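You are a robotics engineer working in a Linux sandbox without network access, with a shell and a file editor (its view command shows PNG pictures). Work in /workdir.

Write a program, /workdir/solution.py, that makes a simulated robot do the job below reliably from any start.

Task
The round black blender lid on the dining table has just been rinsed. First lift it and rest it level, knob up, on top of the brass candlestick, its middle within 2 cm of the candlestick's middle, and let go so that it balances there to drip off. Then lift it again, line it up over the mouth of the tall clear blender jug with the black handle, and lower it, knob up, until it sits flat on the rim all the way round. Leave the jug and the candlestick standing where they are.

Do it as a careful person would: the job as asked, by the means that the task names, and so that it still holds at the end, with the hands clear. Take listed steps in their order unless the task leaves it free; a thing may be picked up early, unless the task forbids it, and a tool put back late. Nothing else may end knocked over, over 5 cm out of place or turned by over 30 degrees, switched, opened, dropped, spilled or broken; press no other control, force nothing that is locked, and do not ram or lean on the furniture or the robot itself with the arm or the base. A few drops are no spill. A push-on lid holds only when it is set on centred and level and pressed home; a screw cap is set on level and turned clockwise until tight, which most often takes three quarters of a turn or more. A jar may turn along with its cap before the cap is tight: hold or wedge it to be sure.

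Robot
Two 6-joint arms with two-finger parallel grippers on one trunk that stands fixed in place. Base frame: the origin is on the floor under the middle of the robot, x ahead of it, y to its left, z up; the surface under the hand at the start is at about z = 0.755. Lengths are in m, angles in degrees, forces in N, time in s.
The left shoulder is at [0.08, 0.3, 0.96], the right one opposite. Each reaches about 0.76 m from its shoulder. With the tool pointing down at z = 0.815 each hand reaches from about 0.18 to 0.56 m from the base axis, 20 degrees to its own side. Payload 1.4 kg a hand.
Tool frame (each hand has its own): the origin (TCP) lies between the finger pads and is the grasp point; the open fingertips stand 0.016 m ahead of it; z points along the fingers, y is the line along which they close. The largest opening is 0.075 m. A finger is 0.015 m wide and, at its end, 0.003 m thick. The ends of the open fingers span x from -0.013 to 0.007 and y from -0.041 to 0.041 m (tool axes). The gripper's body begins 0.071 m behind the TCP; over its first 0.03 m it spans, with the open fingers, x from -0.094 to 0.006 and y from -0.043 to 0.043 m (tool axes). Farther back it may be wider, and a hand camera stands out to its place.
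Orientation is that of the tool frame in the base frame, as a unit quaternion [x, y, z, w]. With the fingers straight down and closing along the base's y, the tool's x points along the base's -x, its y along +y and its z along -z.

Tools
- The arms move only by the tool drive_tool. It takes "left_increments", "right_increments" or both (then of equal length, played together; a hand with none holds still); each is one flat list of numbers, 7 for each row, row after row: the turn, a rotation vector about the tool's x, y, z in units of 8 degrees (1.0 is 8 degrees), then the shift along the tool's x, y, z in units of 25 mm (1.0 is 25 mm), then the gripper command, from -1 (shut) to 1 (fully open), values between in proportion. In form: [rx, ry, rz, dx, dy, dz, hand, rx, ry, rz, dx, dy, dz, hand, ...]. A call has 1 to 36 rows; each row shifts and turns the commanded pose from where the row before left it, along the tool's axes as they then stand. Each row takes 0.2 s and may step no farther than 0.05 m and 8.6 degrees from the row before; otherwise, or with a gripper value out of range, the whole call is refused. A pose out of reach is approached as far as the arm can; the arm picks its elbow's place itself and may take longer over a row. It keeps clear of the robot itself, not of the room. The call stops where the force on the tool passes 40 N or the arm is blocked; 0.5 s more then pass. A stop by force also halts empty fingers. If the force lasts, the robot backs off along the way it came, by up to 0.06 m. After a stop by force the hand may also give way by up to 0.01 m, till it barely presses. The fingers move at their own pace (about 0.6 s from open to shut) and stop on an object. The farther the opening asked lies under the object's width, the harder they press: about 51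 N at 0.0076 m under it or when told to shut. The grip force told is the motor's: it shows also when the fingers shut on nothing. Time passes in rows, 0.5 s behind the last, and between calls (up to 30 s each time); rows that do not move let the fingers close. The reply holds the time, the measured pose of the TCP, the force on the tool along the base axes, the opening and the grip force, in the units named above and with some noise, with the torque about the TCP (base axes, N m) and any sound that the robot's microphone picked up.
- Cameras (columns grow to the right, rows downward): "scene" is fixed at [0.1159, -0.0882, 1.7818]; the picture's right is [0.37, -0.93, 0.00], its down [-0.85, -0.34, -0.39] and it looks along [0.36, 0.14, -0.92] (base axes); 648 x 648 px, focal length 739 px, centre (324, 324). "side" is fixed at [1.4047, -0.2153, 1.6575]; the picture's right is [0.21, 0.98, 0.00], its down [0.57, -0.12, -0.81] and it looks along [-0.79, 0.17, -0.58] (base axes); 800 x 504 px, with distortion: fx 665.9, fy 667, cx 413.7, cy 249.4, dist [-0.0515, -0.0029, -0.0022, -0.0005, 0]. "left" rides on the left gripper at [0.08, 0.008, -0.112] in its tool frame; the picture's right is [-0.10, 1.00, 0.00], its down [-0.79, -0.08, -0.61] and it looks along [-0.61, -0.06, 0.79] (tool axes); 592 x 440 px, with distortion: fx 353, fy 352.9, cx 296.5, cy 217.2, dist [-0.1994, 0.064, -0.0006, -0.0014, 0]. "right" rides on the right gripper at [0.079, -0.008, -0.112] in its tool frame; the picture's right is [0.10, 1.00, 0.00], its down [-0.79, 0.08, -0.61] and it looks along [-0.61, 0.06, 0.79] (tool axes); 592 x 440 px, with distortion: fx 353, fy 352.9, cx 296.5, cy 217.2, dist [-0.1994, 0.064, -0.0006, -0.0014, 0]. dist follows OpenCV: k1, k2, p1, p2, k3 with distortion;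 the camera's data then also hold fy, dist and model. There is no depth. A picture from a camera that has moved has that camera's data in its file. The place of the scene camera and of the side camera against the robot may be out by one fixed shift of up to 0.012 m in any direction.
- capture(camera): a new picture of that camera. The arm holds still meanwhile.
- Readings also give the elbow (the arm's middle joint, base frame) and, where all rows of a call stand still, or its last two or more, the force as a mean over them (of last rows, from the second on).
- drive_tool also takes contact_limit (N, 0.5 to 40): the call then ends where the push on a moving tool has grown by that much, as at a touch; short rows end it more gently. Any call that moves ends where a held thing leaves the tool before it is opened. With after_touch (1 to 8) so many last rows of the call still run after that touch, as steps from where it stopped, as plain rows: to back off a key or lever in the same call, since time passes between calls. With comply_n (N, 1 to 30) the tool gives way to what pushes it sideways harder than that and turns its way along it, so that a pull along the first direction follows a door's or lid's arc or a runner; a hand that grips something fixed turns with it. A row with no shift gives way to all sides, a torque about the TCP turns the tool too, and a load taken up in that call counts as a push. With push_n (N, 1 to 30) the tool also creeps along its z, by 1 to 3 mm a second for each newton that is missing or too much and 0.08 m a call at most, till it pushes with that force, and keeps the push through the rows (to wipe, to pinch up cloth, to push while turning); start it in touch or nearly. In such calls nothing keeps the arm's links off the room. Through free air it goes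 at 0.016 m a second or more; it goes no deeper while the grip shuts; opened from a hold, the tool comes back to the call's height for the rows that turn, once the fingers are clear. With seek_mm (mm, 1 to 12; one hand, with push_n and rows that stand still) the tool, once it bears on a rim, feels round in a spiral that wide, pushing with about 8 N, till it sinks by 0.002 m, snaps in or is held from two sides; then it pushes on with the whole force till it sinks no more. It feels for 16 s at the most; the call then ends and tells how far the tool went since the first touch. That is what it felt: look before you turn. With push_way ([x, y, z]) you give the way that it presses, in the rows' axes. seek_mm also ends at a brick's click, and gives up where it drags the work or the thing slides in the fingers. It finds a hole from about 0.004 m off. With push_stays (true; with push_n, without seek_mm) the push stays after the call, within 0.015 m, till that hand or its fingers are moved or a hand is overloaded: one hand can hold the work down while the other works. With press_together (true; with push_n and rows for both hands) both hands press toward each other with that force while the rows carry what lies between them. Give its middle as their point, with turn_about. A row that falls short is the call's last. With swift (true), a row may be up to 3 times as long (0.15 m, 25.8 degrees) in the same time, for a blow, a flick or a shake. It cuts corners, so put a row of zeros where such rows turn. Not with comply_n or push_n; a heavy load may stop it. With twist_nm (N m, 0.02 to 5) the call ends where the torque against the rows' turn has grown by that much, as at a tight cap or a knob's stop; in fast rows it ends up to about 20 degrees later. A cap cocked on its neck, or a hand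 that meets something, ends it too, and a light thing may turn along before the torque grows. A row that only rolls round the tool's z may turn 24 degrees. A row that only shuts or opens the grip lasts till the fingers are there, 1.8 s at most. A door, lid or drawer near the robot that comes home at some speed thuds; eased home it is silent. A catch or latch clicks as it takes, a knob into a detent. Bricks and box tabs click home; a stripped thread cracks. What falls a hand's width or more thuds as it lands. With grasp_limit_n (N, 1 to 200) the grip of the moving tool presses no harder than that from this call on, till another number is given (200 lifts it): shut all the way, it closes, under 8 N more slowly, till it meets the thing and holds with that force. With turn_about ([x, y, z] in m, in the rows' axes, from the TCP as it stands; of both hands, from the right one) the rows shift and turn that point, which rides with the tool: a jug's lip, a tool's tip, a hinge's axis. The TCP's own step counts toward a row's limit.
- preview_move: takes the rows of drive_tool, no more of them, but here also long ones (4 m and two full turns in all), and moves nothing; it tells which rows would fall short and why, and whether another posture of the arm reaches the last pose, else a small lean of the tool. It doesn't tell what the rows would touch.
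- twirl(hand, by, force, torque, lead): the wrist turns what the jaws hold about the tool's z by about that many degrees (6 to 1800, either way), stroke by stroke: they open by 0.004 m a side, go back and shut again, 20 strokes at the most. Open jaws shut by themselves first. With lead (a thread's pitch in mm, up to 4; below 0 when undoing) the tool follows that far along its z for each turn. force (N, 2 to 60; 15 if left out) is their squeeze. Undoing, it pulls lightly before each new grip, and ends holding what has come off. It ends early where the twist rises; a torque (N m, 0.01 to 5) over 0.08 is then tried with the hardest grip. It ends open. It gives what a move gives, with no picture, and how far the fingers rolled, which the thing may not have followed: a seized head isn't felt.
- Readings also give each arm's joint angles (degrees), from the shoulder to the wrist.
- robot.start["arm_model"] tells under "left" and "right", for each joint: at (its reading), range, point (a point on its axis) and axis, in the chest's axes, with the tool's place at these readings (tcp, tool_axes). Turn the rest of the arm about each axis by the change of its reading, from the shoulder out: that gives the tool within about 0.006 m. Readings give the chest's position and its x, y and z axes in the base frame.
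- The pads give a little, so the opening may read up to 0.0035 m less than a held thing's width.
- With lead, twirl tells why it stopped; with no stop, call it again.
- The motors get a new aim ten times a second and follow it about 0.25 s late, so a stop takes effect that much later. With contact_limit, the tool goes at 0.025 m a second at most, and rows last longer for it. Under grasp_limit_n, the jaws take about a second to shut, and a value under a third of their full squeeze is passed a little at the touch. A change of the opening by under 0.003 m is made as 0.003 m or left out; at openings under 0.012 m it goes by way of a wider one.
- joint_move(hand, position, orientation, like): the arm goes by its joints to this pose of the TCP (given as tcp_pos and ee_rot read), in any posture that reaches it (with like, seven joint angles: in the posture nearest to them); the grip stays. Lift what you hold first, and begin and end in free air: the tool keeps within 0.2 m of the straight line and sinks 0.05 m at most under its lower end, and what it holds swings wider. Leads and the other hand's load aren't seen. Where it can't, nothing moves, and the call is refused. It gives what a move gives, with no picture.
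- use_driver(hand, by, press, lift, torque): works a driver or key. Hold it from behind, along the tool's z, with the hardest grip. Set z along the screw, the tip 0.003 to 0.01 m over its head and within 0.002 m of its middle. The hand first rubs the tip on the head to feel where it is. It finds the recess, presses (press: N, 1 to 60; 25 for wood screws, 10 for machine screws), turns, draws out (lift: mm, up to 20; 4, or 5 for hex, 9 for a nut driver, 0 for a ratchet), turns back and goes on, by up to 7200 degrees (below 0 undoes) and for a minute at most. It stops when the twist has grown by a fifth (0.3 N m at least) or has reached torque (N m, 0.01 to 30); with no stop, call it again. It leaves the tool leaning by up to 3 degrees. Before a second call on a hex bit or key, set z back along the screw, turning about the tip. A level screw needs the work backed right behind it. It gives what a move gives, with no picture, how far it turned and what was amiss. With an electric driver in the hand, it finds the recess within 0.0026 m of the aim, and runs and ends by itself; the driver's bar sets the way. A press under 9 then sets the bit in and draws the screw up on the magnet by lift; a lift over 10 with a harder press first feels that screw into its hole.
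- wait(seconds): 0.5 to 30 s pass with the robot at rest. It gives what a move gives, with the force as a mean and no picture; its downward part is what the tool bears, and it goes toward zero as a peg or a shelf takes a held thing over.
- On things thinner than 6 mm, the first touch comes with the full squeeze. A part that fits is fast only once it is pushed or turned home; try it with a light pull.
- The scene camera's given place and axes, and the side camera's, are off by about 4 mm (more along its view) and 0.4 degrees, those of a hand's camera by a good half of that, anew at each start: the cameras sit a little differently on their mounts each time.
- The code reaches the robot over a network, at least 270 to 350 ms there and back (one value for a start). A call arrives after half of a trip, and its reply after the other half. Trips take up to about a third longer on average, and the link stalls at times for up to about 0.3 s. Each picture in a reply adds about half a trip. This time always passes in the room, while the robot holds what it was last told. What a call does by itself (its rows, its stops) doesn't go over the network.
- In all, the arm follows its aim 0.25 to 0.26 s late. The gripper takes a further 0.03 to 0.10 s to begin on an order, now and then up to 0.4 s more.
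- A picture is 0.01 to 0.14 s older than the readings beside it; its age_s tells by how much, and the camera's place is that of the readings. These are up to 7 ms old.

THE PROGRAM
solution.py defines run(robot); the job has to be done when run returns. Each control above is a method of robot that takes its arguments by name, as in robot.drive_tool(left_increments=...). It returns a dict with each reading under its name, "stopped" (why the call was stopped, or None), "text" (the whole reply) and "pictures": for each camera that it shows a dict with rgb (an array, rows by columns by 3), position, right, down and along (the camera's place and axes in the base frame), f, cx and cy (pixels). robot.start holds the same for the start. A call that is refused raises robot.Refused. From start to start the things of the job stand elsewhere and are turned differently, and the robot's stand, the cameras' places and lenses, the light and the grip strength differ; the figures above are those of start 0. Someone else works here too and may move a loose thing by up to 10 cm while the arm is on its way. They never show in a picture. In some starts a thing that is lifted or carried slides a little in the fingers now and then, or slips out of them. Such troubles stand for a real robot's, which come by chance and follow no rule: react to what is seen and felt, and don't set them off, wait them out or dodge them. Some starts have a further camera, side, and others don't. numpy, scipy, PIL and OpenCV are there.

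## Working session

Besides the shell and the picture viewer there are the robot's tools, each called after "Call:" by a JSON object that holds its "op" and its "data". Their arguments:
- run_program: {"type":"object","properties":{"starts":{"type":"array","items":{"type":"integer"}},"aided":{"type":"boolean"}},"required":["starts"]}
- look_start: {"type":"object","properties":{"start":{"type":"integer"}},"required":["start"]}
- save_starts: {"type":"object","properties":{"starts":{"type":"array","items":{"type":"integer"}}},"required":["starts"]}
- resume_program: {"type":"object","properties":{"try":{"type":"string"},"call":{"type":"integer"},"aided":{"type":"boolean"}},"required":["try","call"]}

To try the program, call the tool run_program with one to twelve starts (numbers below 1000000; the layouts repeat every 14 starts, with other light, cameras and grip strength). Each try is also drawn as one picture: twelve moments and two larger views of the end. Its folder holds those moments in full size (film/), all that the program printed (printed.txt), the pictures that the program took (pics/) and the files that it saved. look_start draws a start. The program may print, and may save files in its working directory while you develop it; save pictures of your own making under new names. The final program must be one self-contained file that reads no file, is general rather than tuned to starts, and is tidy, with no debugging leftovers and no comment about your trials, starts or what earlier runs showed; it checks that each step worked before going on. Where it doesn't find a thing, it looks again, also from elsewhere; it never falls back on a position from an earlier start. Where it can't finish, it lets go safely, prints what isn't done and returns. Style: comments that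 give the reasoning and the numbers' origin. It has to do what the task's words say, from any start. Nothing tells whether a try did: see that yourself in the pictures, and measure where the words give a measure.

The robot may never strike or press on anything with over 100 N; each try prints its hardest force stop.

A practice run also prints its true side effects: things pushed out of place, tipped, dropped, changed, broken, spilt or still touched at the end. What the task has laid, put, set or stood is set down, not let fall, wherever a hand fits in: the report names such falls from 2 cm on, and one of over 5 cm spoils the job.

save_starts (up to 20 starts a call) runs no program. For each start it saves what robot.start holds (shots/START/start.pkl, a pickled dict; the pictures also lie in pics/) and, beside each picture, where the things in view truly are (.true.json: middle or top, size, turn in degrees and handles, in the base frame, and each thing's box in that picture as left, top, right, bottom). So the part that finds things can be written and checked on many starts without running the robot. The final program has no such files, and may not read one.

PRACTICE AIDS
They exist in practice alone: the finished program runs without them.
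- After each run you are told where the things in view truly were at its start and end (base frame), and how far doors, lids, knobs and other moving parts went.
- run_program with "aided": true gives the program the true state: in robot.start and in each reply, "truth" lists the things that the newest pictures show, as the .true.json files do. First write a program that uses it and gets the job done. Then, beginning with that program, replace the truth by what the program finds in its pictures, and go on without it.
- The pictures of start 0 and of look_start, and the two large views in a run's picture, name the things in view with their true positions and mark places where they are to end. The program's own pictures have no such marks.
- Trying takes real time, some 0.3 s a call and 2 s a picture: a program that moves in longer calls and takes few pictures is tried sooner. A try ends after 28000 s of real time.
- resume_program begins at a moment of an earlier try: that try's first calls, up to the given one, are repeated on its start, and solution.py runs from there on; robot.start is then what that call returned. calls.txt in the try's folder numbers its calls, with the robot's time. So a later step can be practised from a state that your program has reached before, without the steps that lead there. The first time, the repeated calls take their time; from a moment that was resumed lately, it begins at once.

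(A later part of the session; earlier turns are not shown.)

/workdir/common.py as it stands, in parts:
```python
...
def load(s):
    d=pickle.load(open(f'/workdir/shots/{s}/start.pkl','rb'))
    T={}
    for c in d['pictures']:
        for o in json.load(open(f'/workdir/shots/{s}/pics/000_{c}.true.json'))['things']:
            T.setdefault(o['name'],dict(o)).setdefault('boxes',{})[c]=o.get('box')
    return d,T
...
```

Call:
{"op": "run_program", "data": {"starts": [1,12,8,9,13], "aided": true}}

```text
start 1: the program ran to its end; ended at 195 s after 100 calls; force stops 0; side effects: none; picture: runs/014_start1/film.png
truly, at the start (base frame, m): blender lid middle [0.459, -0.171, 0.774], turned 3.0 degrees; brass candlestick middle [0.379, 0.234, 0.797], turned -87.0 degrees; blender jug middle [0.514, 0.156, 0.858], turned 86.0 degrees; juice jug middle [0.797, 0.16, 0.82], turned 30.0 degrees
truly, at the end (base frame, m): blender lid middle [0.512, 0.131, 0.967], turned 17.0 degrees; brass candlestick middle [0.379, 0.234, 0.797], turned -87.0 degrees; blender jug middle [0.514, 0.156, 0.858], turned 86.0 degrees
start 1
on candlestick [3.0, 0.0, 84.5] 0
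on jug [-0.3, -1.1, 192.5] 0

start 12: the program ran to its end; ended at 253 s after 145 calls; force stops 0; side effects: none; picture: runs/014_start12/film.png
truly, at the start (base frame, m): blender lid middle [0.617, -0.105, 0.774], turned 31.0 degrees; brass candlestick middle [0.438, 0.113, 0.797], turned -52.0 degrees; blender jug middle [0.632, 0.152, 0.858], turned 167.0 degrees
truly, at the end (base frame, m): blender lid middle [0.656, 0.147, 0.967], turned 74.0 degrees; brass candlestick middle [0.438, 0.113, 0.797], turned -52.0 degrees; blender jug middle [0.632, 0.152, 0.858], turned 167.0 degrees
start 12
setback 20 43s things keep being moved
on candlestick [3.0, 1.0, 84.5] 0
on jug [0.6, 0.4, 192.5] 0

start 8: the program ran to its end; ended at 207 s after 102 calls; force stops 0; side effects: none; picture: runs/014_start8/film.png
truly, at the start (base frame, m): blender lid middle [0.526, -0.226, 0.774], turned -102.0 degrees; brass candlestick middle [0.393, 0.086, 0.797], turned 155.0 degrees; blender jug middle [0.598, 0.084, 0.858], turned 173.0 degrees; sparkling water jug middle [0.837, 0.21, 0.82], turned 30.0 degrees
truly, at the end (base frame, m): blender lid middle [0.623, 0.08, 0.967], turned -15.0 degrees; brass candlestick middle [0.394, 0.083, 0.797], turned 154.0 degrees; blender jug middle [0.598, 0.084, 0.858], turned 173.0 degrees
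start 8
setback 22 44s the lid slipped in the fingers
on candlestick [2.0, -1.0, 84.5] 0
on jug [1.2, -1.1, 192.5] 0

start 9: the program ran to its end; ended at 451 s after 223 calls; force stops 0; side effects: none; picture: runs/014_start9/film.png
truly, at the start (base frame, m): blender lid middle [0.497, -0.187, 0.774], turned 107.0 degrees; brass candlestick middle [0.459, 0.153, 0.797], turned 97.0 degrees; blender jug middle [0.66, 0.26, 0.858], turned 80.0 degrees
truly, at the end (base frame, m): blender lid middle [0.658, 0.234, 0.967], turned 113.0 degrees; brass candlestick middle [0.457, 0.157, 0.797], turned 97.0 degrees; blender jug middle [0.66, 0.259, 0.858], turned 80.0 degrees
start 9
setback 18 34s stopped in row 6 (right hand): the held thing left the tool; the commanded pose is now the measured one
setback 29 60s the hand does not find its way round the knob
on candlestick [2.0, 1.0, 84.5] 0
setback 112 224s the lid does not go home on the jug
setback 134 275s stopped in row 5 (left hand): the held thing left the tool; the commanded pose is now the measured one
on candlestick [2.0, 2.0, 84.5] 0
on jug [2.2, -1.4, 192.5] 0

start 13: the program ran to its end; ended at 209 s after 110 calls; force stops 0; side effects: none; picture: runs/014_start13/film.png
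truly, at the start (base frame, m): blender lid middle [0.573, -0.15, 0.774], turned 86.0 degrees; brass candlestick middle [0.419, 0.21, 0.797], turned 16.0 degrees; blender jug middle [0.63, 0.2, 0.858], turned 29.0 degrees
truly, at the end (base frame, m): blender lid middle [0.608, 0.19, 0.967], turned 124.0 degrees; brass candlestick middle [0.419, 0.21, 0.797], turned 16.0 degrees; blender jug middle [0.63, 0.2, 0.858], turned 29.0 degrees
start 13
on candlestick [4.0, 1.0, 84.5] 0
setback 64 122s the lid slipped in the fingers
on jug [-1.0, -1.4, 192.5] 0
on jug [-1.0, 1.6, 192.5] 0
```

```bash
cd /workdir && cat runs/014_start9/lines.txt | grep -v "note \(cand\|jug\)" | cut -c1-185 | sed -n '8,125p'
```

```text
7 17s   step right err [-0.1, 0.2, 0.8] [0.1, -0.0, 0.1] F [-3.1, -1.7, 0.9]
8 17s own right 0.54 tcp [-8.2, 1.5, 74.6] th 39.1 roll 0.1 dev [1.9, -0.8, 0.8] w 0.075 true [0.497, -0.187, 0.755] 0
9 20s   step right err [-0.2, -0.6, -0.5] [-0.0, 0.0, -0.1] F [-0.6, 1.0, 2.1]
10 20s own right 0.52 tcp [-6.9, 2.2, 54.0] th 39.5 roll -0.1 dev [0.8, -2.5, -0.1] w 0.075 true [0.497, -0.187, 0.755] 0
11 23s   step right err [-0.8, 1.3, -0.6] [-0.0, -0.0, 0.1] F [-0.5, 0.2, 2.3]
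12 23s own right 0.51 tcp [-6.1, 2.2, 44.2] th 39.5 roll -0.4 dev [-0.3, -0.6, -0.4] w 0.075 true [0.497, -0.187, 0.755] 0
16 29s own right 0.54 tcp [-5.9, 0.5, 44.0] th 39.4 roll -0.8 dev [-0.7, 1.9, 0.1] w 0.0508 true [0.496, -0.188, 0.793] 0
16 29s PICKED shift [-6.5, 1.7, 17.0]
18 34s STOP stopped in row 6 (right hand): the held thing left the tool; the commanded pose is now the measured one
18 34s SETBACK stopped in row 6 (right hand): the held thing left the tool; the commanded pose is now the measured one
22 42s LET GO
23 46s   travel right err [-0.8, -0.7, -0.5] [-0.2, -0.3, 0.7] F [-0.3, 2.3, -2.0]
24 46s note lid 0.50 [0.501, -0.138, 0.755] err [7.3, 4.9, 0.5] 
24 46s SURVEY under None
24 46s PLAN [0.5, -0.14, 0.76] [0.47, 0.16, 0.84] ('left', 41, -45, -19, 0, 0)
25 54s   travel left err [-0.1, 2.1, -2.8] [0.0, 0.9, 0.3] F [-0.5, 1.9, 0.1]
27 54s own left 0.62 tcp [-96.9, 8.2, 108.2] th 40.7 roll -0.8 dev [-5.1, -3.4, -14.9] w 0.075 true [0.494, -0.143, 0.755] 0
28 60s   step left err [0.8, 0.3, 0.1] [-0.2, 0.4, -0.3] F [-5.1, 5.6, -0.5]
29 60s own left 0.13 tcp [-7.7, 6.8, 67.0] th 27.4 roll 6.4 dev [2.6, -22.4, 12.2] w 0.075 true [0.577, -0.107, 0.755] 0
29 60s SETBACK the hand does not find its way round the knob
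31 65s LET GO
32 70s   travel left err [-0.8, -0.6, 0.4] [0.4, 0.3, -0.3] F [0.6, -2.0, 0.1]
33 70s note lid 0.57 [0.584, -0.102, 0.755] err [6.7, 5.4, 0.5] 
33 70s SURVEY under None
33 70s PLAN [0.58, -0.1, 0.76] [0.47, 0.16, 0.84] ('right', 47, 36, 49, 15, 1)
34 77s   travel right err [0.8, 1.1, -0.1] [-0.1, 0.2, -0.6] F [-5.1, -2.3, 0.3]
36 77s own right 0.56 tcp [-90.1, -5.6, 86.5] th 41.7 roll 3.8 dev [2.8, 1.0, 8.0] w 0.075 true [0.577, -0.107, 0.755] 0
37 83s   step right err [-0.6, 0.7, -0.2] [0.3, 0.1, 0.3] F [-3.5, -1.8, 2.5]
38 83s own right 0.57 tcp [-8.3, 2.4, 72.4] th 41.7 roll -0.1 dev [2.1, 0.4, 1.8] w 0.075 true [0.577, -0.107, 0.755] 0
39 86s   step right err [-0.7, -0.7, 0.5] [-0.1, 0.1, -0.1] F [0.1, 0.3, 2.2]
40 86s own right 0.54 tcp [-6.8, 2.2, 54.7] th 41.9 roll -0.1 dev [1.1, -2.0, -0.0] w 0.075 true [0.577, -0.107, 0.755] 0
41 88s   step right err [-1.0, 0.7, -1.6] [-0.2, 0.1, 0.1] F [-0.6, 0.6, 1.2]
42 88s own right 0.48 tcp [-5.8, 1.7, 43.3] th 41.1 roll -0.0 dev [0.2, -0.6, -0.5] w 0.075 true [0.577, -0.107, 0.755] 0
46 95s own right 0.51 tcp [-6.0, 0.1, 42.9] th 41.2 roll -0.1 dev [-0.9, 1.4, 0.2] w 0.0499 true [0.576, -0.105, 0.792] 0
46 95s PICKED shift [-4.3, 0.5, 18.2]
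48 101s   travel right err [-0.6, 0.9, 0.8] [0.1, -0.0, -0.0] F [-9.4, -11.2, -4.0]
49 106s WATCH left [0.344, 0.258, 0.941] [-39.0]
50 106s own right 0.56 tcp [-6.4, 0.2, 43.5] th 40.7 roll -0.4 dev [0.4, 0.7, -0.4] w 0.0499 true [0.469, 0.142, 0.883] 2
52 106s gauge 0.56 0.61 [0.72] new 0.66 est [9.9, -10.1, 43.9] t2.2 [-1.8, 1.2] dev [9.9, -10.1, -1.1] | err [-0.1, 0.9, 1.4] t 2
53 112s   step right err [0.7, -1.8, -1.5] [-0.2, 0.1, -0.3] F [1.8, 1.2, 1.1]
55 112s gauge 0.50 0.63 [0.98]  est [1.1, -3.8, 22.0] t0.4 [0.2, 0.3] dev [0.5, -1.8, -0.3] | err [-0.9, 1.2, 0.5] t 0
56 116s   step right err [0.3, -0.1, 1.4] [0.1, -0.0, 0.2] F [0.8, 0.4, 1.2]
58 116s gauge 0.50 0.63 []  est [0.6, -0.2, 9.5] t0.3 [-0.2, 0.2] dev [0.3, -0.2, 0.1] | err [-0.4, 0.8, 1.0] t 0
59 119s   step right err [1.0, 2.0, 2.9] [0.4, -0.4, 0.0] F [2.1, 1.0, 4.4]
61 119s gauge 0.50 0.69 []  est [1.9, 1.8, 0.6] t0.3 [-0.3, -0.1] dev [0.7, -0.5, -0.3] | err [-0.1, 0.8, 0.1] t 0
64 127s LET GO
65 133s   travel right err [0.4, 0.3, 0.3] [-0.2, -0.2, 0.7] F [-1.8, 2.9, -2.3]
66 138s   travel left err [-0.1, -0.8, -1.9] [-0.4, 0.2, -0.3] F [-0.5, -2.7, -2.8]
67 138s note lid 0.52 [0.47, 0.16, 0.84] err [9.1, 5.7, 0.5] 
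67 138s SURVEY under candlestick
67 138s PLAN [0.47, 0.16, 0.84] [0.67, 0.24, 0.96] ('left', 56, -18, -5, 1, 1)
68 144s   travel left err [-0.8, -0.6, -0.4] [-0.2, 0.4, -0.2] F [-0.5, 1.1, 3.4]
70 144s own left 0.59 tcp [-105.9, 18.5, 92.4] th 56.6 roll -1.1 dev [1.8, -20.0, -22.5] w 0.075 true [0.461, 0.154, 0.84] 0
71 150s   step left err [0.6, 1.8, -0.7] [0.1, 0.3, -0.1] F [-2.8, 2.6, -0.2]
72 150s own left 0.46 tcp [-9.9, -1.5, 72.4] th 56.3 roll 0.3 dev [4.6, 1.7, -1.0] w 0.075 true [0.461, 0.154, 0.84] 0
73 153s   step left err [0.0, -0.3, 0.5] [0.1, -0.4, 0.2] F [0.3, -0.6, 2.1]
74 153s own left 0.53 tcp [-3.9, -1.7, 53.0] th 57.1 roll -0.5 dev [-1.6, 2.7, -0.2] w 0.075 true [0.461, 0.154, 0.84] 0
75 155s   step left err [-0.4, -0.2, 0.0] [0.0, 0.0, 0.0] F [0.8, -0.8, 2.7]
76 155s own left 0.68 tcp [-5.1, -0.9, 41.8] th 56.6 roll -0.1 dev [-0.7, 0.5, 0.3] w 0.075 true [0.461, 0.154, 0.84] 0
79 162s FAULT drop
82 166s own left 0.39 tcp [-13.7, -4.1, 30.9] th 58.5 roll 0.3 dev [8.1, 0.3, 10.5] w 0.0 true [0.49, 0.044, 0.755] 0
82 166s PICKED shift [-11.0, -1.2, -1.4]
84 171s   travel left err [3.0, -0.4, 6.4] [0.0, -1.5, -0.2] F [-9.2, -0.1, -4.0]
85 178s WATCH right [0.558, 0.046, 0.988] [62.0]
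86 178s own left 0.38 tcp [-12.3, 5.6, 49.1] th 67.5 roll 3.4 dev [-10.7, -10.6, -19.4] w 0.0 true [0.49, 0.044, 0.755] 0
88 178s gauge 0.32 0.36 [0.64] new 0.48 est [-10.0, -21.4, 17.5] t2.9 [0.5, 2.8] dev [-10.0, -21.4, -27.5] | err [155.9, 171.0, 223.0] t 0
89 185s   step left err [-0.9, -1.0, 1.6] [0.1, 0.2, -0.1] F [2.9, -0.7, 1.5]
91 185s gauge 0.29 0.45 [0.51]  est [-7.3, -14.2, 6.9] t5.3 [2.2, 4.9] dev [-6.2, -13.3, -14.6] | err [158.5, 178.2, 212.4] t 0
93 191s WATCH right [0.497, 0.1, 0.971] [62.0, 42.0]
94 191s own left 0.47 tcp [-33.1, 8.7, 59.2] th 82.3 roll 5.0 dev [1.9, -4.3, -17.0] w 0.0 true [0.49, 0.044, 0.755] 0
96 191s gauge 0.02 0.25 [0.25] new 0.46 est [-2.3, -27.3, 36.7] t6.4 [-6.3, 0.7] dev [-2.3, -27.3, -8.3] | err [163.6, 165.0, 242.2] t 0
98 199s WATCH right [0.424, 0.151, 1.001] [62.0, 42.0, 22.0]
99 199s own left 0.50 tcp [-31.0, 20.2, 62.1] th 83.2 roll 5.7 dev [-5.4, -11.7, -1.6] w 0.0 true [0.49, 0.044, 0.755] 0
101 199s gauge 0.30 0.15 [0.45] new 0.48 est [-9.0, 41.9, 84.2] t6.8 [-6.5, 1.8] dev [-9.0, 41.9, 39.2] | err [156.9, 234.3, 289.7] t 0
103 209s WATCH right [0.541, 0.022, 0.994] [62.0, 42.0, 22.0, 62.0]
104 209s own left 0.45 tcp [-28.7, 19.2, 62.4] th 82.5 roll 6.0 dev [-1.2, 0.9, 0.8] w 0.0 true [0.49, 0.044, 0.755] 0
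106 209s gauge 0.21 0.25 [0.44] new 0.48 est [-16.4, -26.7, 28.5] t6.4 [-0.3, 6.3] dev [-16.4, -26.7, -16.5] | err [149.4, 165.6, 234.0] t 0
108 218s WATCH right [0.5, 0.101, 0.983] [62.0, 42.0, 22.0, 62.0, 42.0]
109 218s own left 0.46 tcp [-27.8, 11.7, 61.3] th 83.8 roll 4.9 dev [-1.0, 8.8, 1.0] w 0.0 true [0.49, 0.044, 0.755] 0
111 218s gauge 0.02 0.28 [0.29] new 0.47 est [-4.3, -42.3, 61.3] t11.7 [-10.8, 4.3] dev [-4.3, -42.3, 16.3] | err [161.6, 150.1, 266.8] t 0
112 224s SETBACK the lid does not go home on the jug
113 230s   travel right err [-1.1, 1.5, -1.5] [-0.2, -0.1, 0.3] F [-0.7, 2.5, -1.9]
117 239s LET GO
118 243s   travel left err [0.3, 0.4, 1.6] [0.4, -0.4, -0.1] F [2.0, 0.4, 2.0]
119 243s note lid 0.52 [0.499, 0.047, 0.755] err [8.6, 3.2, 0.5] 
119 243s SURVEY under None
119 243s PLAN [0.5, 0.05, 0.76] [0.67, 0.24, 0.96] ('left', 53, 16, -5, 45, 1)
120 252s   travel left err [-1.1, -0.7, -2.4] [-0.9, 0.7, 0.2] F [-3.3, 6.9, 1.2]
122 252s own left 0.54 tcp [-89.4, 11.4, 89.1] th 53.4 roll -2.0 dev [-6.9, -11.6, -17.8] w 0.075 true [0.49, 0.044, 0.755] 0
123 257s   step left err [-1.8, 1.8, -0.2] [0.4, -0.0, 0.2] F [-3.7, 2.9, 1.7]
124 257s own left 0.56 tcp [-11.3, 0.4, 71.3] th 53.8 roll 0.4 dev [3.1, 2.8, 1.0] w 0.075 true [0.49, 0.044, 0.755] 0
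125 260s   step left err [-0.1, 0.1, -0.1] [0.6, 0.0, -0.3] F [-1.1, 0.7, 1.7]
126 260s own left 0.45 tcp [-5.6, -0.3, 52.7] th 53.1 roll 1.0 dev [0.2, 0.1, -0.1] w 0.075 true [0.49, 0.044, 0.755] 0
127 263s   step left err [0.4, -0.3, -0.4] [-0.1, -0.1, 0.0] F [-0.9, 0.9, 1.3]
128 263s own left 0.45 tcp [-5.8, -0.3, 42.8] th 53.3 roll 0.7 dev [0.1, -0.0, -0.5] w 0.075 true [0.49, 0.044, 0.755] 0
132 270s own left 0.54 tcp [-6.0, -0.2, 41.5] th 54.3 roll 0.4 dev [-0.6, -0.0, 1.3] w 0.051 true [0.49, 0.044, 0.792] 0
132 270s PICKED shift [-10.1, -0.2, -1.8]
134 275s STOP stopped in row 5 (left hand): the held thing left the tool; the commanded pose is now the measured one
134 275s SETBACK stopped in row 5 (left hand): the held thing left the tool; the commanded pose is now the measured one
138 282s LET GO
139 287s   travel left err [0.3, 0.7, 0.0] [0.1, 0.5, -0.0] F [-0.9, -3.0, -1.9]
140 287s note lid 0.53 [0.515, 0.05, 0.755] err [9.0, 3.5, 0.5] 
140 287s SURVEY under None
140 287s PLAN [0.52, 0.05, 0.76] [0.67, 0.24, 0.96] None
140 287s PLAN [0.52, 0.05, 0.76] [0.47, 0.16, 0.84] ('right', 44, 53, 49, 16, 1)
141 298s   travel right err [1.9, 0.0, -2.4] [-0.2, -0.1, -0.2] F [3.3, 1.7, -0.8]
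143 298s own right 0.52 tcp [-98.6, -13.8, 71.4] th 38.5 roll 3.5 dev [0.2, 12.6, 26.5] w 0.075 true [0.506, 0.046, 0.755] 0
144 304s   step right err [-0.9, -0.4, -1.0] [0.1, 0.0, -0.1] F [-5.0, -4.3, 0.5]
145 304s own right 0.63 tcp [-7.5, 2.4, 71.0] th 38.4 roll -0.8 dev [0.7, -0.2, 2.6] w 0.075 true [0.506, 0.046, 0.755] 0
146 306s   step right err [-0.3, 0.5, 1.1] [0.1, -0.2, -0.0] F [-2.8, -1.8, 2.2]
147 306s own right 0.60 tcp [-4.8, 3.5, 56.5] th 38.2 roll -0.1 dev [2.2, -2.2, -0.9] w 0.075 true [0.506, 0.046, 0.755] 0
148 309s   step right err [-0.3, -1.1, -1.9] [-0.2, 0.3, -0.3] F [-1.3, -0.4, 1.0]
149 309s own right 0.55 tcp [-6.9, -0.2, 52.5] th 37.8 roll 0.1 dev [-0.1, -0.3, 0.0] w 0.075 true [0.506, 0.046, 0.755] 0
150 312s   step right err [0.4, 0.7, 1.0] [-0.0, -0.1, 0.1] F [-0.9, -0.3, 1.8]
151 312s own right 0.55 tcp [-6.7, -1.2, 45.1] th 38.5 roll 0.3 dev [-0.2, 1.4, 0.3] w 0.075 true [0.506, 0.046, 0.755] 0
155 318s own right 0.55 tcp [-7.0, -0.1, 44.6] th 38.7 roll 0.2 dev [0.8, -0.5, 0.5] w 0.0506 true [0.507, 0.045, 0.792] 0
155 318s PICKED shift [-9.2, 10.1, 18.3]
157 324s   travel right err [0.5, -2.1, 0.7] [0.1, 0.4, -0.0] F [-8.0, -9.2, -4.2]
```

```bash
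cd /workdir && grep "find\|FAULT" runs/014_start1/lines.txt | head -9 | cut -c1-150; grep "find\|FAULT" runs/014_start12/lines.txt | head -9 | cut -c1-150; grep -n "the held thing" -A3 -B1 runs/014_start9/calls.txt | head; python - <<'EOF'
import pickle
L=pickle.load(open('/workdir/runs/014_start9/log.pkl','rb'))
print(L[18][1]['text']); print(L[134][1]['text'])
EOF
```

```text
3 7s FAULT blind lid
8 17s find lid [0.466, -0.174, 0.755] [0.448, -0.159, 0.755] true [0.459, -0.171, 0.755]
8 17s FAULT blind candlestick
13 28s find candlestick [0.386, 0.238, 0.755] [0.38, 0.235, 0.755] true [0.379, 0.234, 0.755]
13 28s FAULT blind jug
18 38s find jug [0.519, 0.134, 0.755] [0.52, 0.127, 0.755] true [0.512, 0.132, 0.755]
20 46s find lid None  true [0.459, -0.171, 0.755]
20 46s find candlestick [0.386, 0.238, 0.755]  true [0.379, 0.234, 0.755]
20 46s find jug None  true [0.512, 0.132, 0.755]
3 7s FAULT blind lid
8 16s find lid [0.611, -0.11, 0.755] [0.587, -0.113, 0.755] true [0.617, -0.105, 0.755]
8 16s FAULT blind candlestick
13 27s find candlestick [0.432, 0.112, 0.755] [0.433, 0.105, 0.755] true [0.438, 0.113, 0.755]
13 27s FAULT blind jug
18 37s find jug [0.649, 0.147, 0.755] [0.66, 0.126, 0.755] true [0.655, 0.147, 0.755]
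20 43s find lid [0.572, -0.158, 0.755]  true [0.576, -0.152, 0.755]
20 43s find candlestick [0.432, 0.112, 0.755]  true [0.438, 0.113, 0.755]
20 43s find jug [0.649, 0.147, 0.755]  true [0.655, 0.147, 0.755]
time_s: 34.2
left_tcp_pos: [0.2696, 0.45, 0.9794]
left_ee_rot: [-0.295, 0.92, 0.082, 0.245]
left_ft_force: [0.2, -0.6, -0.1]
left_ft_torque: [0.0, 0.01, -0.03]
left_grip_width: 0.075
left_finger_force: 0.1
left_joint angles: [-35.4, -21.4, 0.0, 124.3, 47.2, 90.4, 0.0]
left_elbow: [-0.0019, 0.2558, 1.2059]
right_tcp_pos: [0.4808, -0.0828, 0.8885]
right_ee_rot: [-0.198, 0.901, 0.06, 0.38]
right_ft_force: [0.7, 0.9, 0.5]
right_ft_torque: [0.0, -0.01, -0.03]
right_grip_width: 0.0
right_finger_force: 32.3
right_joint angles: [29.0, 20.4, 0.0, 111.3, 3.2, 95.4, 1.9]
right_elbow: [0.158, -0.2459, 1.2069]
right joints allow a turn about the tool's z of: [120.0, -120.0]
chest position: [0.0, 0.0, 0.9601]
chest axes: [[1.0, 0.0, 0.0], [0.0, 1.0, 0.0], [0.0, 0.0, 1.0]]
stopped in row 6 (right hand): the held thing left the tool; the commanded pose is now the measured one
time_s: 275.0
left_tcp_pos: [0.5253, 0.0565, 0.9258]
left_ee_rot: [-0.061, 0.891, 0.04, 0.448]
left_ft_force: [-0.3, -0.4, -0.4]
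left_ft_torque: [-0.01, 0.01, 0.0]
left_grip_width: 0.0
left_finger_force: 30.3
left_joint angles: [36.0, 30.1, 0.0, 90.8, 15.5, 124.6, 29.6]
left_elbow: [0.183, 0.2102, 1.1879]
right_tcp_pos: [0.2695, -0.4497, 0.9801]
right_ee_rot: [0.293, 0.92, -0.08, 0.25]
right_ft_force: [0.4, 1.0, -0.9]
right_ft_torque: [-0.01, 0.01, -0.03]
right_grip_width: 0.075
right_finger_force: 0.0
right_joint angles: [-35.5, -21.9, 0.0, 124.6, 46.9, 90.0, -0.2]
right_elbow: [-0.004, -0.254, 1.205]
left joints allow a turn about the tool's z of: [150.0, -90.0]
chest position: [0.0, 0.0, 0.9601]
chest axes: [[1.0, 0.0, 0.0], [0.0, 1.0, 0.0], [0.0, 0.0, 1.0]]
stopped in row 5 (left hand): the held thing left the tool; the commanded pose is now the measured one
```

```bash
cd /workdir && python - <<'EOF'
import pickle,numpy as np
L=pickle.load(open('/workdir/runs/014_start9/log.pkl','rb'))
for k in (15,16,17,49,50,51): print(k,L[k][0],[x for x in L[k][1] if x not in('state','known','kw')][:30],L[k][1].get('right_tcp_pos'),L[k][1].get('right_grip_width'))
print(L[16][1]['text'])
p=L[16][1]['pictures']['right']; print({k:v for k,v in p.items() if k!='rgb'})
EOF
```

```text
15 drive_tool  ['stopped', 'text', 'time_s', 'left_tcp_pos', 'left_ee_rot', 'left_ft_force', 'left_ft_torque', 'left_grip_width', 'left_finger_force', 'left_joint angles', 'left_elbow', 'right_tcp_pos', 'right_ee_rot', 'right_ft_force', 'right_ft_torque', 'right_grip_width', 'right_finger_force', 'right_joint angles', 'right_elbow', "right joints allow a turn about the tool's z of", 'chest position', 'chest axes', 'truth', 'pictures'] [0.488, -0.1848, 0.8546] 0.0508
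16 capture  ['stopped', 'text', 'taken', 'truth', 'pictures', 'fit'] None None
17 capture  ['stopped', 'text', 'taken', 'truth', 'pictures'] None None
49 drive_tool  ['stopped', 'text', 'time_s', 'left_tcp_pos', 'left_ee_rot', 'left_ft_force', 'left_ft_torque', 'left_grip_width', 'left_finger_force', 'left_joint angles', 'left_elbow', 'right_tcp_pos', 'right_ee_rot', 'right_ft_force', 'right_ft_torque', 'right_grip_width', 'right_finger_force', 'right_joint angles', 'right_elbow', "left joints allow a turn about the tool's z of", 'chest position', 'chest axes', 'truth', 'pictures'] [0.4551, 0.1536, 0.9464] 0.0499
50 capture  ['stopped', 'text', 'taken', 'truth', 'pictures', 'fit'] None None
51 capture  ['stopped', 'text', 'taken', 'truth', 'pictures', 'fit'] None None
taken
{'position': array([ 0.3604, -0.2238,  0.8805]), 'right': array([-0.3118,  0.9438, -0.1101]), 'down': array([0.1072, 0.15  , 0.9828]), 'along': array([ 0.9441,  0.2947, -0.1479]), 'f': 353.0, 'cx': 296.5, 'cy': 217.2, 'fy': 352.9, 'dist': array([-0.1994,  0.064 , -0.0006, -0.0014,  0.    ]), 'model': 'radial', 'age_s': 0.053}
```

```bash
cd /workdir && python - <<'EOF'
import pickle,numpy as np,glob
for run in sorted(glob.glob('runs/0[01][0-9]_*/log.pkl')):
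    if run[5:8]<'008': continue
    L=pickle.load(open(run,'rb')); W=[]
    for k,(t,r) in enumerate(L):
        if t.startswith('drive'):
            h=list(r['kw'])[0].split('_')[0]; g=r['kw'][h+'_increments'][-1]
            if g<-.9: W.append((k,r[h+'_grip_width'],r[h+'_finger_force'],r[h+'_tcp_pos'][2],bool(r['stopped'])))
    bad=[i for i,w in enumerate(W) if w[1]<.048]
    good=[w for w in W if w[1]>=.048]
    print(run[5:-8],'%.4f %.4f  F %.0f %.0f'%(min(w[1] for w in good),max(w[1] for w in good),min(w[2] for w in good),max(w[2] for w in good)),[W[i] for i in bad][:4])
EOF
```

```text
008_start1 0.0491 0.0493  F 57 58 []
008_start2 0.0510 0.0510  F 59 61 []
008_start3 0.0496 0.0502  F 54 55 []
009_start0 0.0496 0.0510  F 46 52 [(15, 0.0422, 0.1, 0.8405, False), (17, 0.0, 32.7, 0.8485, True)]
009_start2 0.0510 0.0510  F 59 61 []
009_start6 0.0491 0.0493  F 51 54 []
009_start8 0.0492 0.0503  F 57 58 []
011_start4 0.0493 0.0510  F 58 60 []
011_start5 0.0493 0.0508  F 53 55 [(15, 0.0409, 0.1, 0.8413, False), (17, 0.0, 36.6, 0.845, True)]
011_start6 0.0507 0.0508  F 52 53 []
011_start7 0.0494 0.0512  F 59 61 [(15, 0.0, 31.8, 0.8517, True), (16, 0.0, 31.8, 0.8517, False)]
011_start8 0.0494 0.0503  F 57 58 []
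011_start9 0.0495 0.0510  F 47 54 []
012_start10 0.0508 0.0508  F 58 60 [(77, 0.0, 36.7, 0.8442, True), (78, 0.0, 36.0, 0.8442, False)]
012_start11 0.0496 0.0502  F 47 51 []
012_start12 0.0493 0.0508  F 57 58 []
012_start13 0.0497 0.0499  F 58 60 []
012_start14 0.0506 0.0506  F 50 51 []
012_start15 0.0492 0.0507  F 52 58 [(29, 0.0, 38.0, 0.8571, True), (30, 0.0, 37.7, 0.8571, False)]
013_start1 0.0493 0.0506  F 53 58 []
013_start10 0.0497 0.0508  F 58 59 []
013_start2 0.0496 0.0508  F 59 60 []
013_start3 0.0493 0.0505  F 54 56 []
013_start4 0.0493 0.0510  F 58 60 []
013_start6 0.0494 0.0510  F 52 54 []
014_start1 0.0500 0.0504  F 57 58 []
014_start12 0.0496 0.0508  F 56 58 []
014_start13 0.0495 0.0499  F 58 60 [(62, 0.0, 40.2, 1.0633, False), (66, 0.0, 40.7, 1.0633, False)]
014_start8 0.0500 0.0509  F 57 58 [(20, 0.0, 39.7, 0.9262, False), (24, 0.0, 40.5, 0.9268, False)]
014_start9 0.0499 0.0510  F 53 55 [(18, 0.0, 32.3, 0.8885, True), (19, 0.0, 33.2, 0.8885, False), (81, 0.0, 41.4, 0.9247, False), (84, 0.0, 41.8, 1.041, False)]
```

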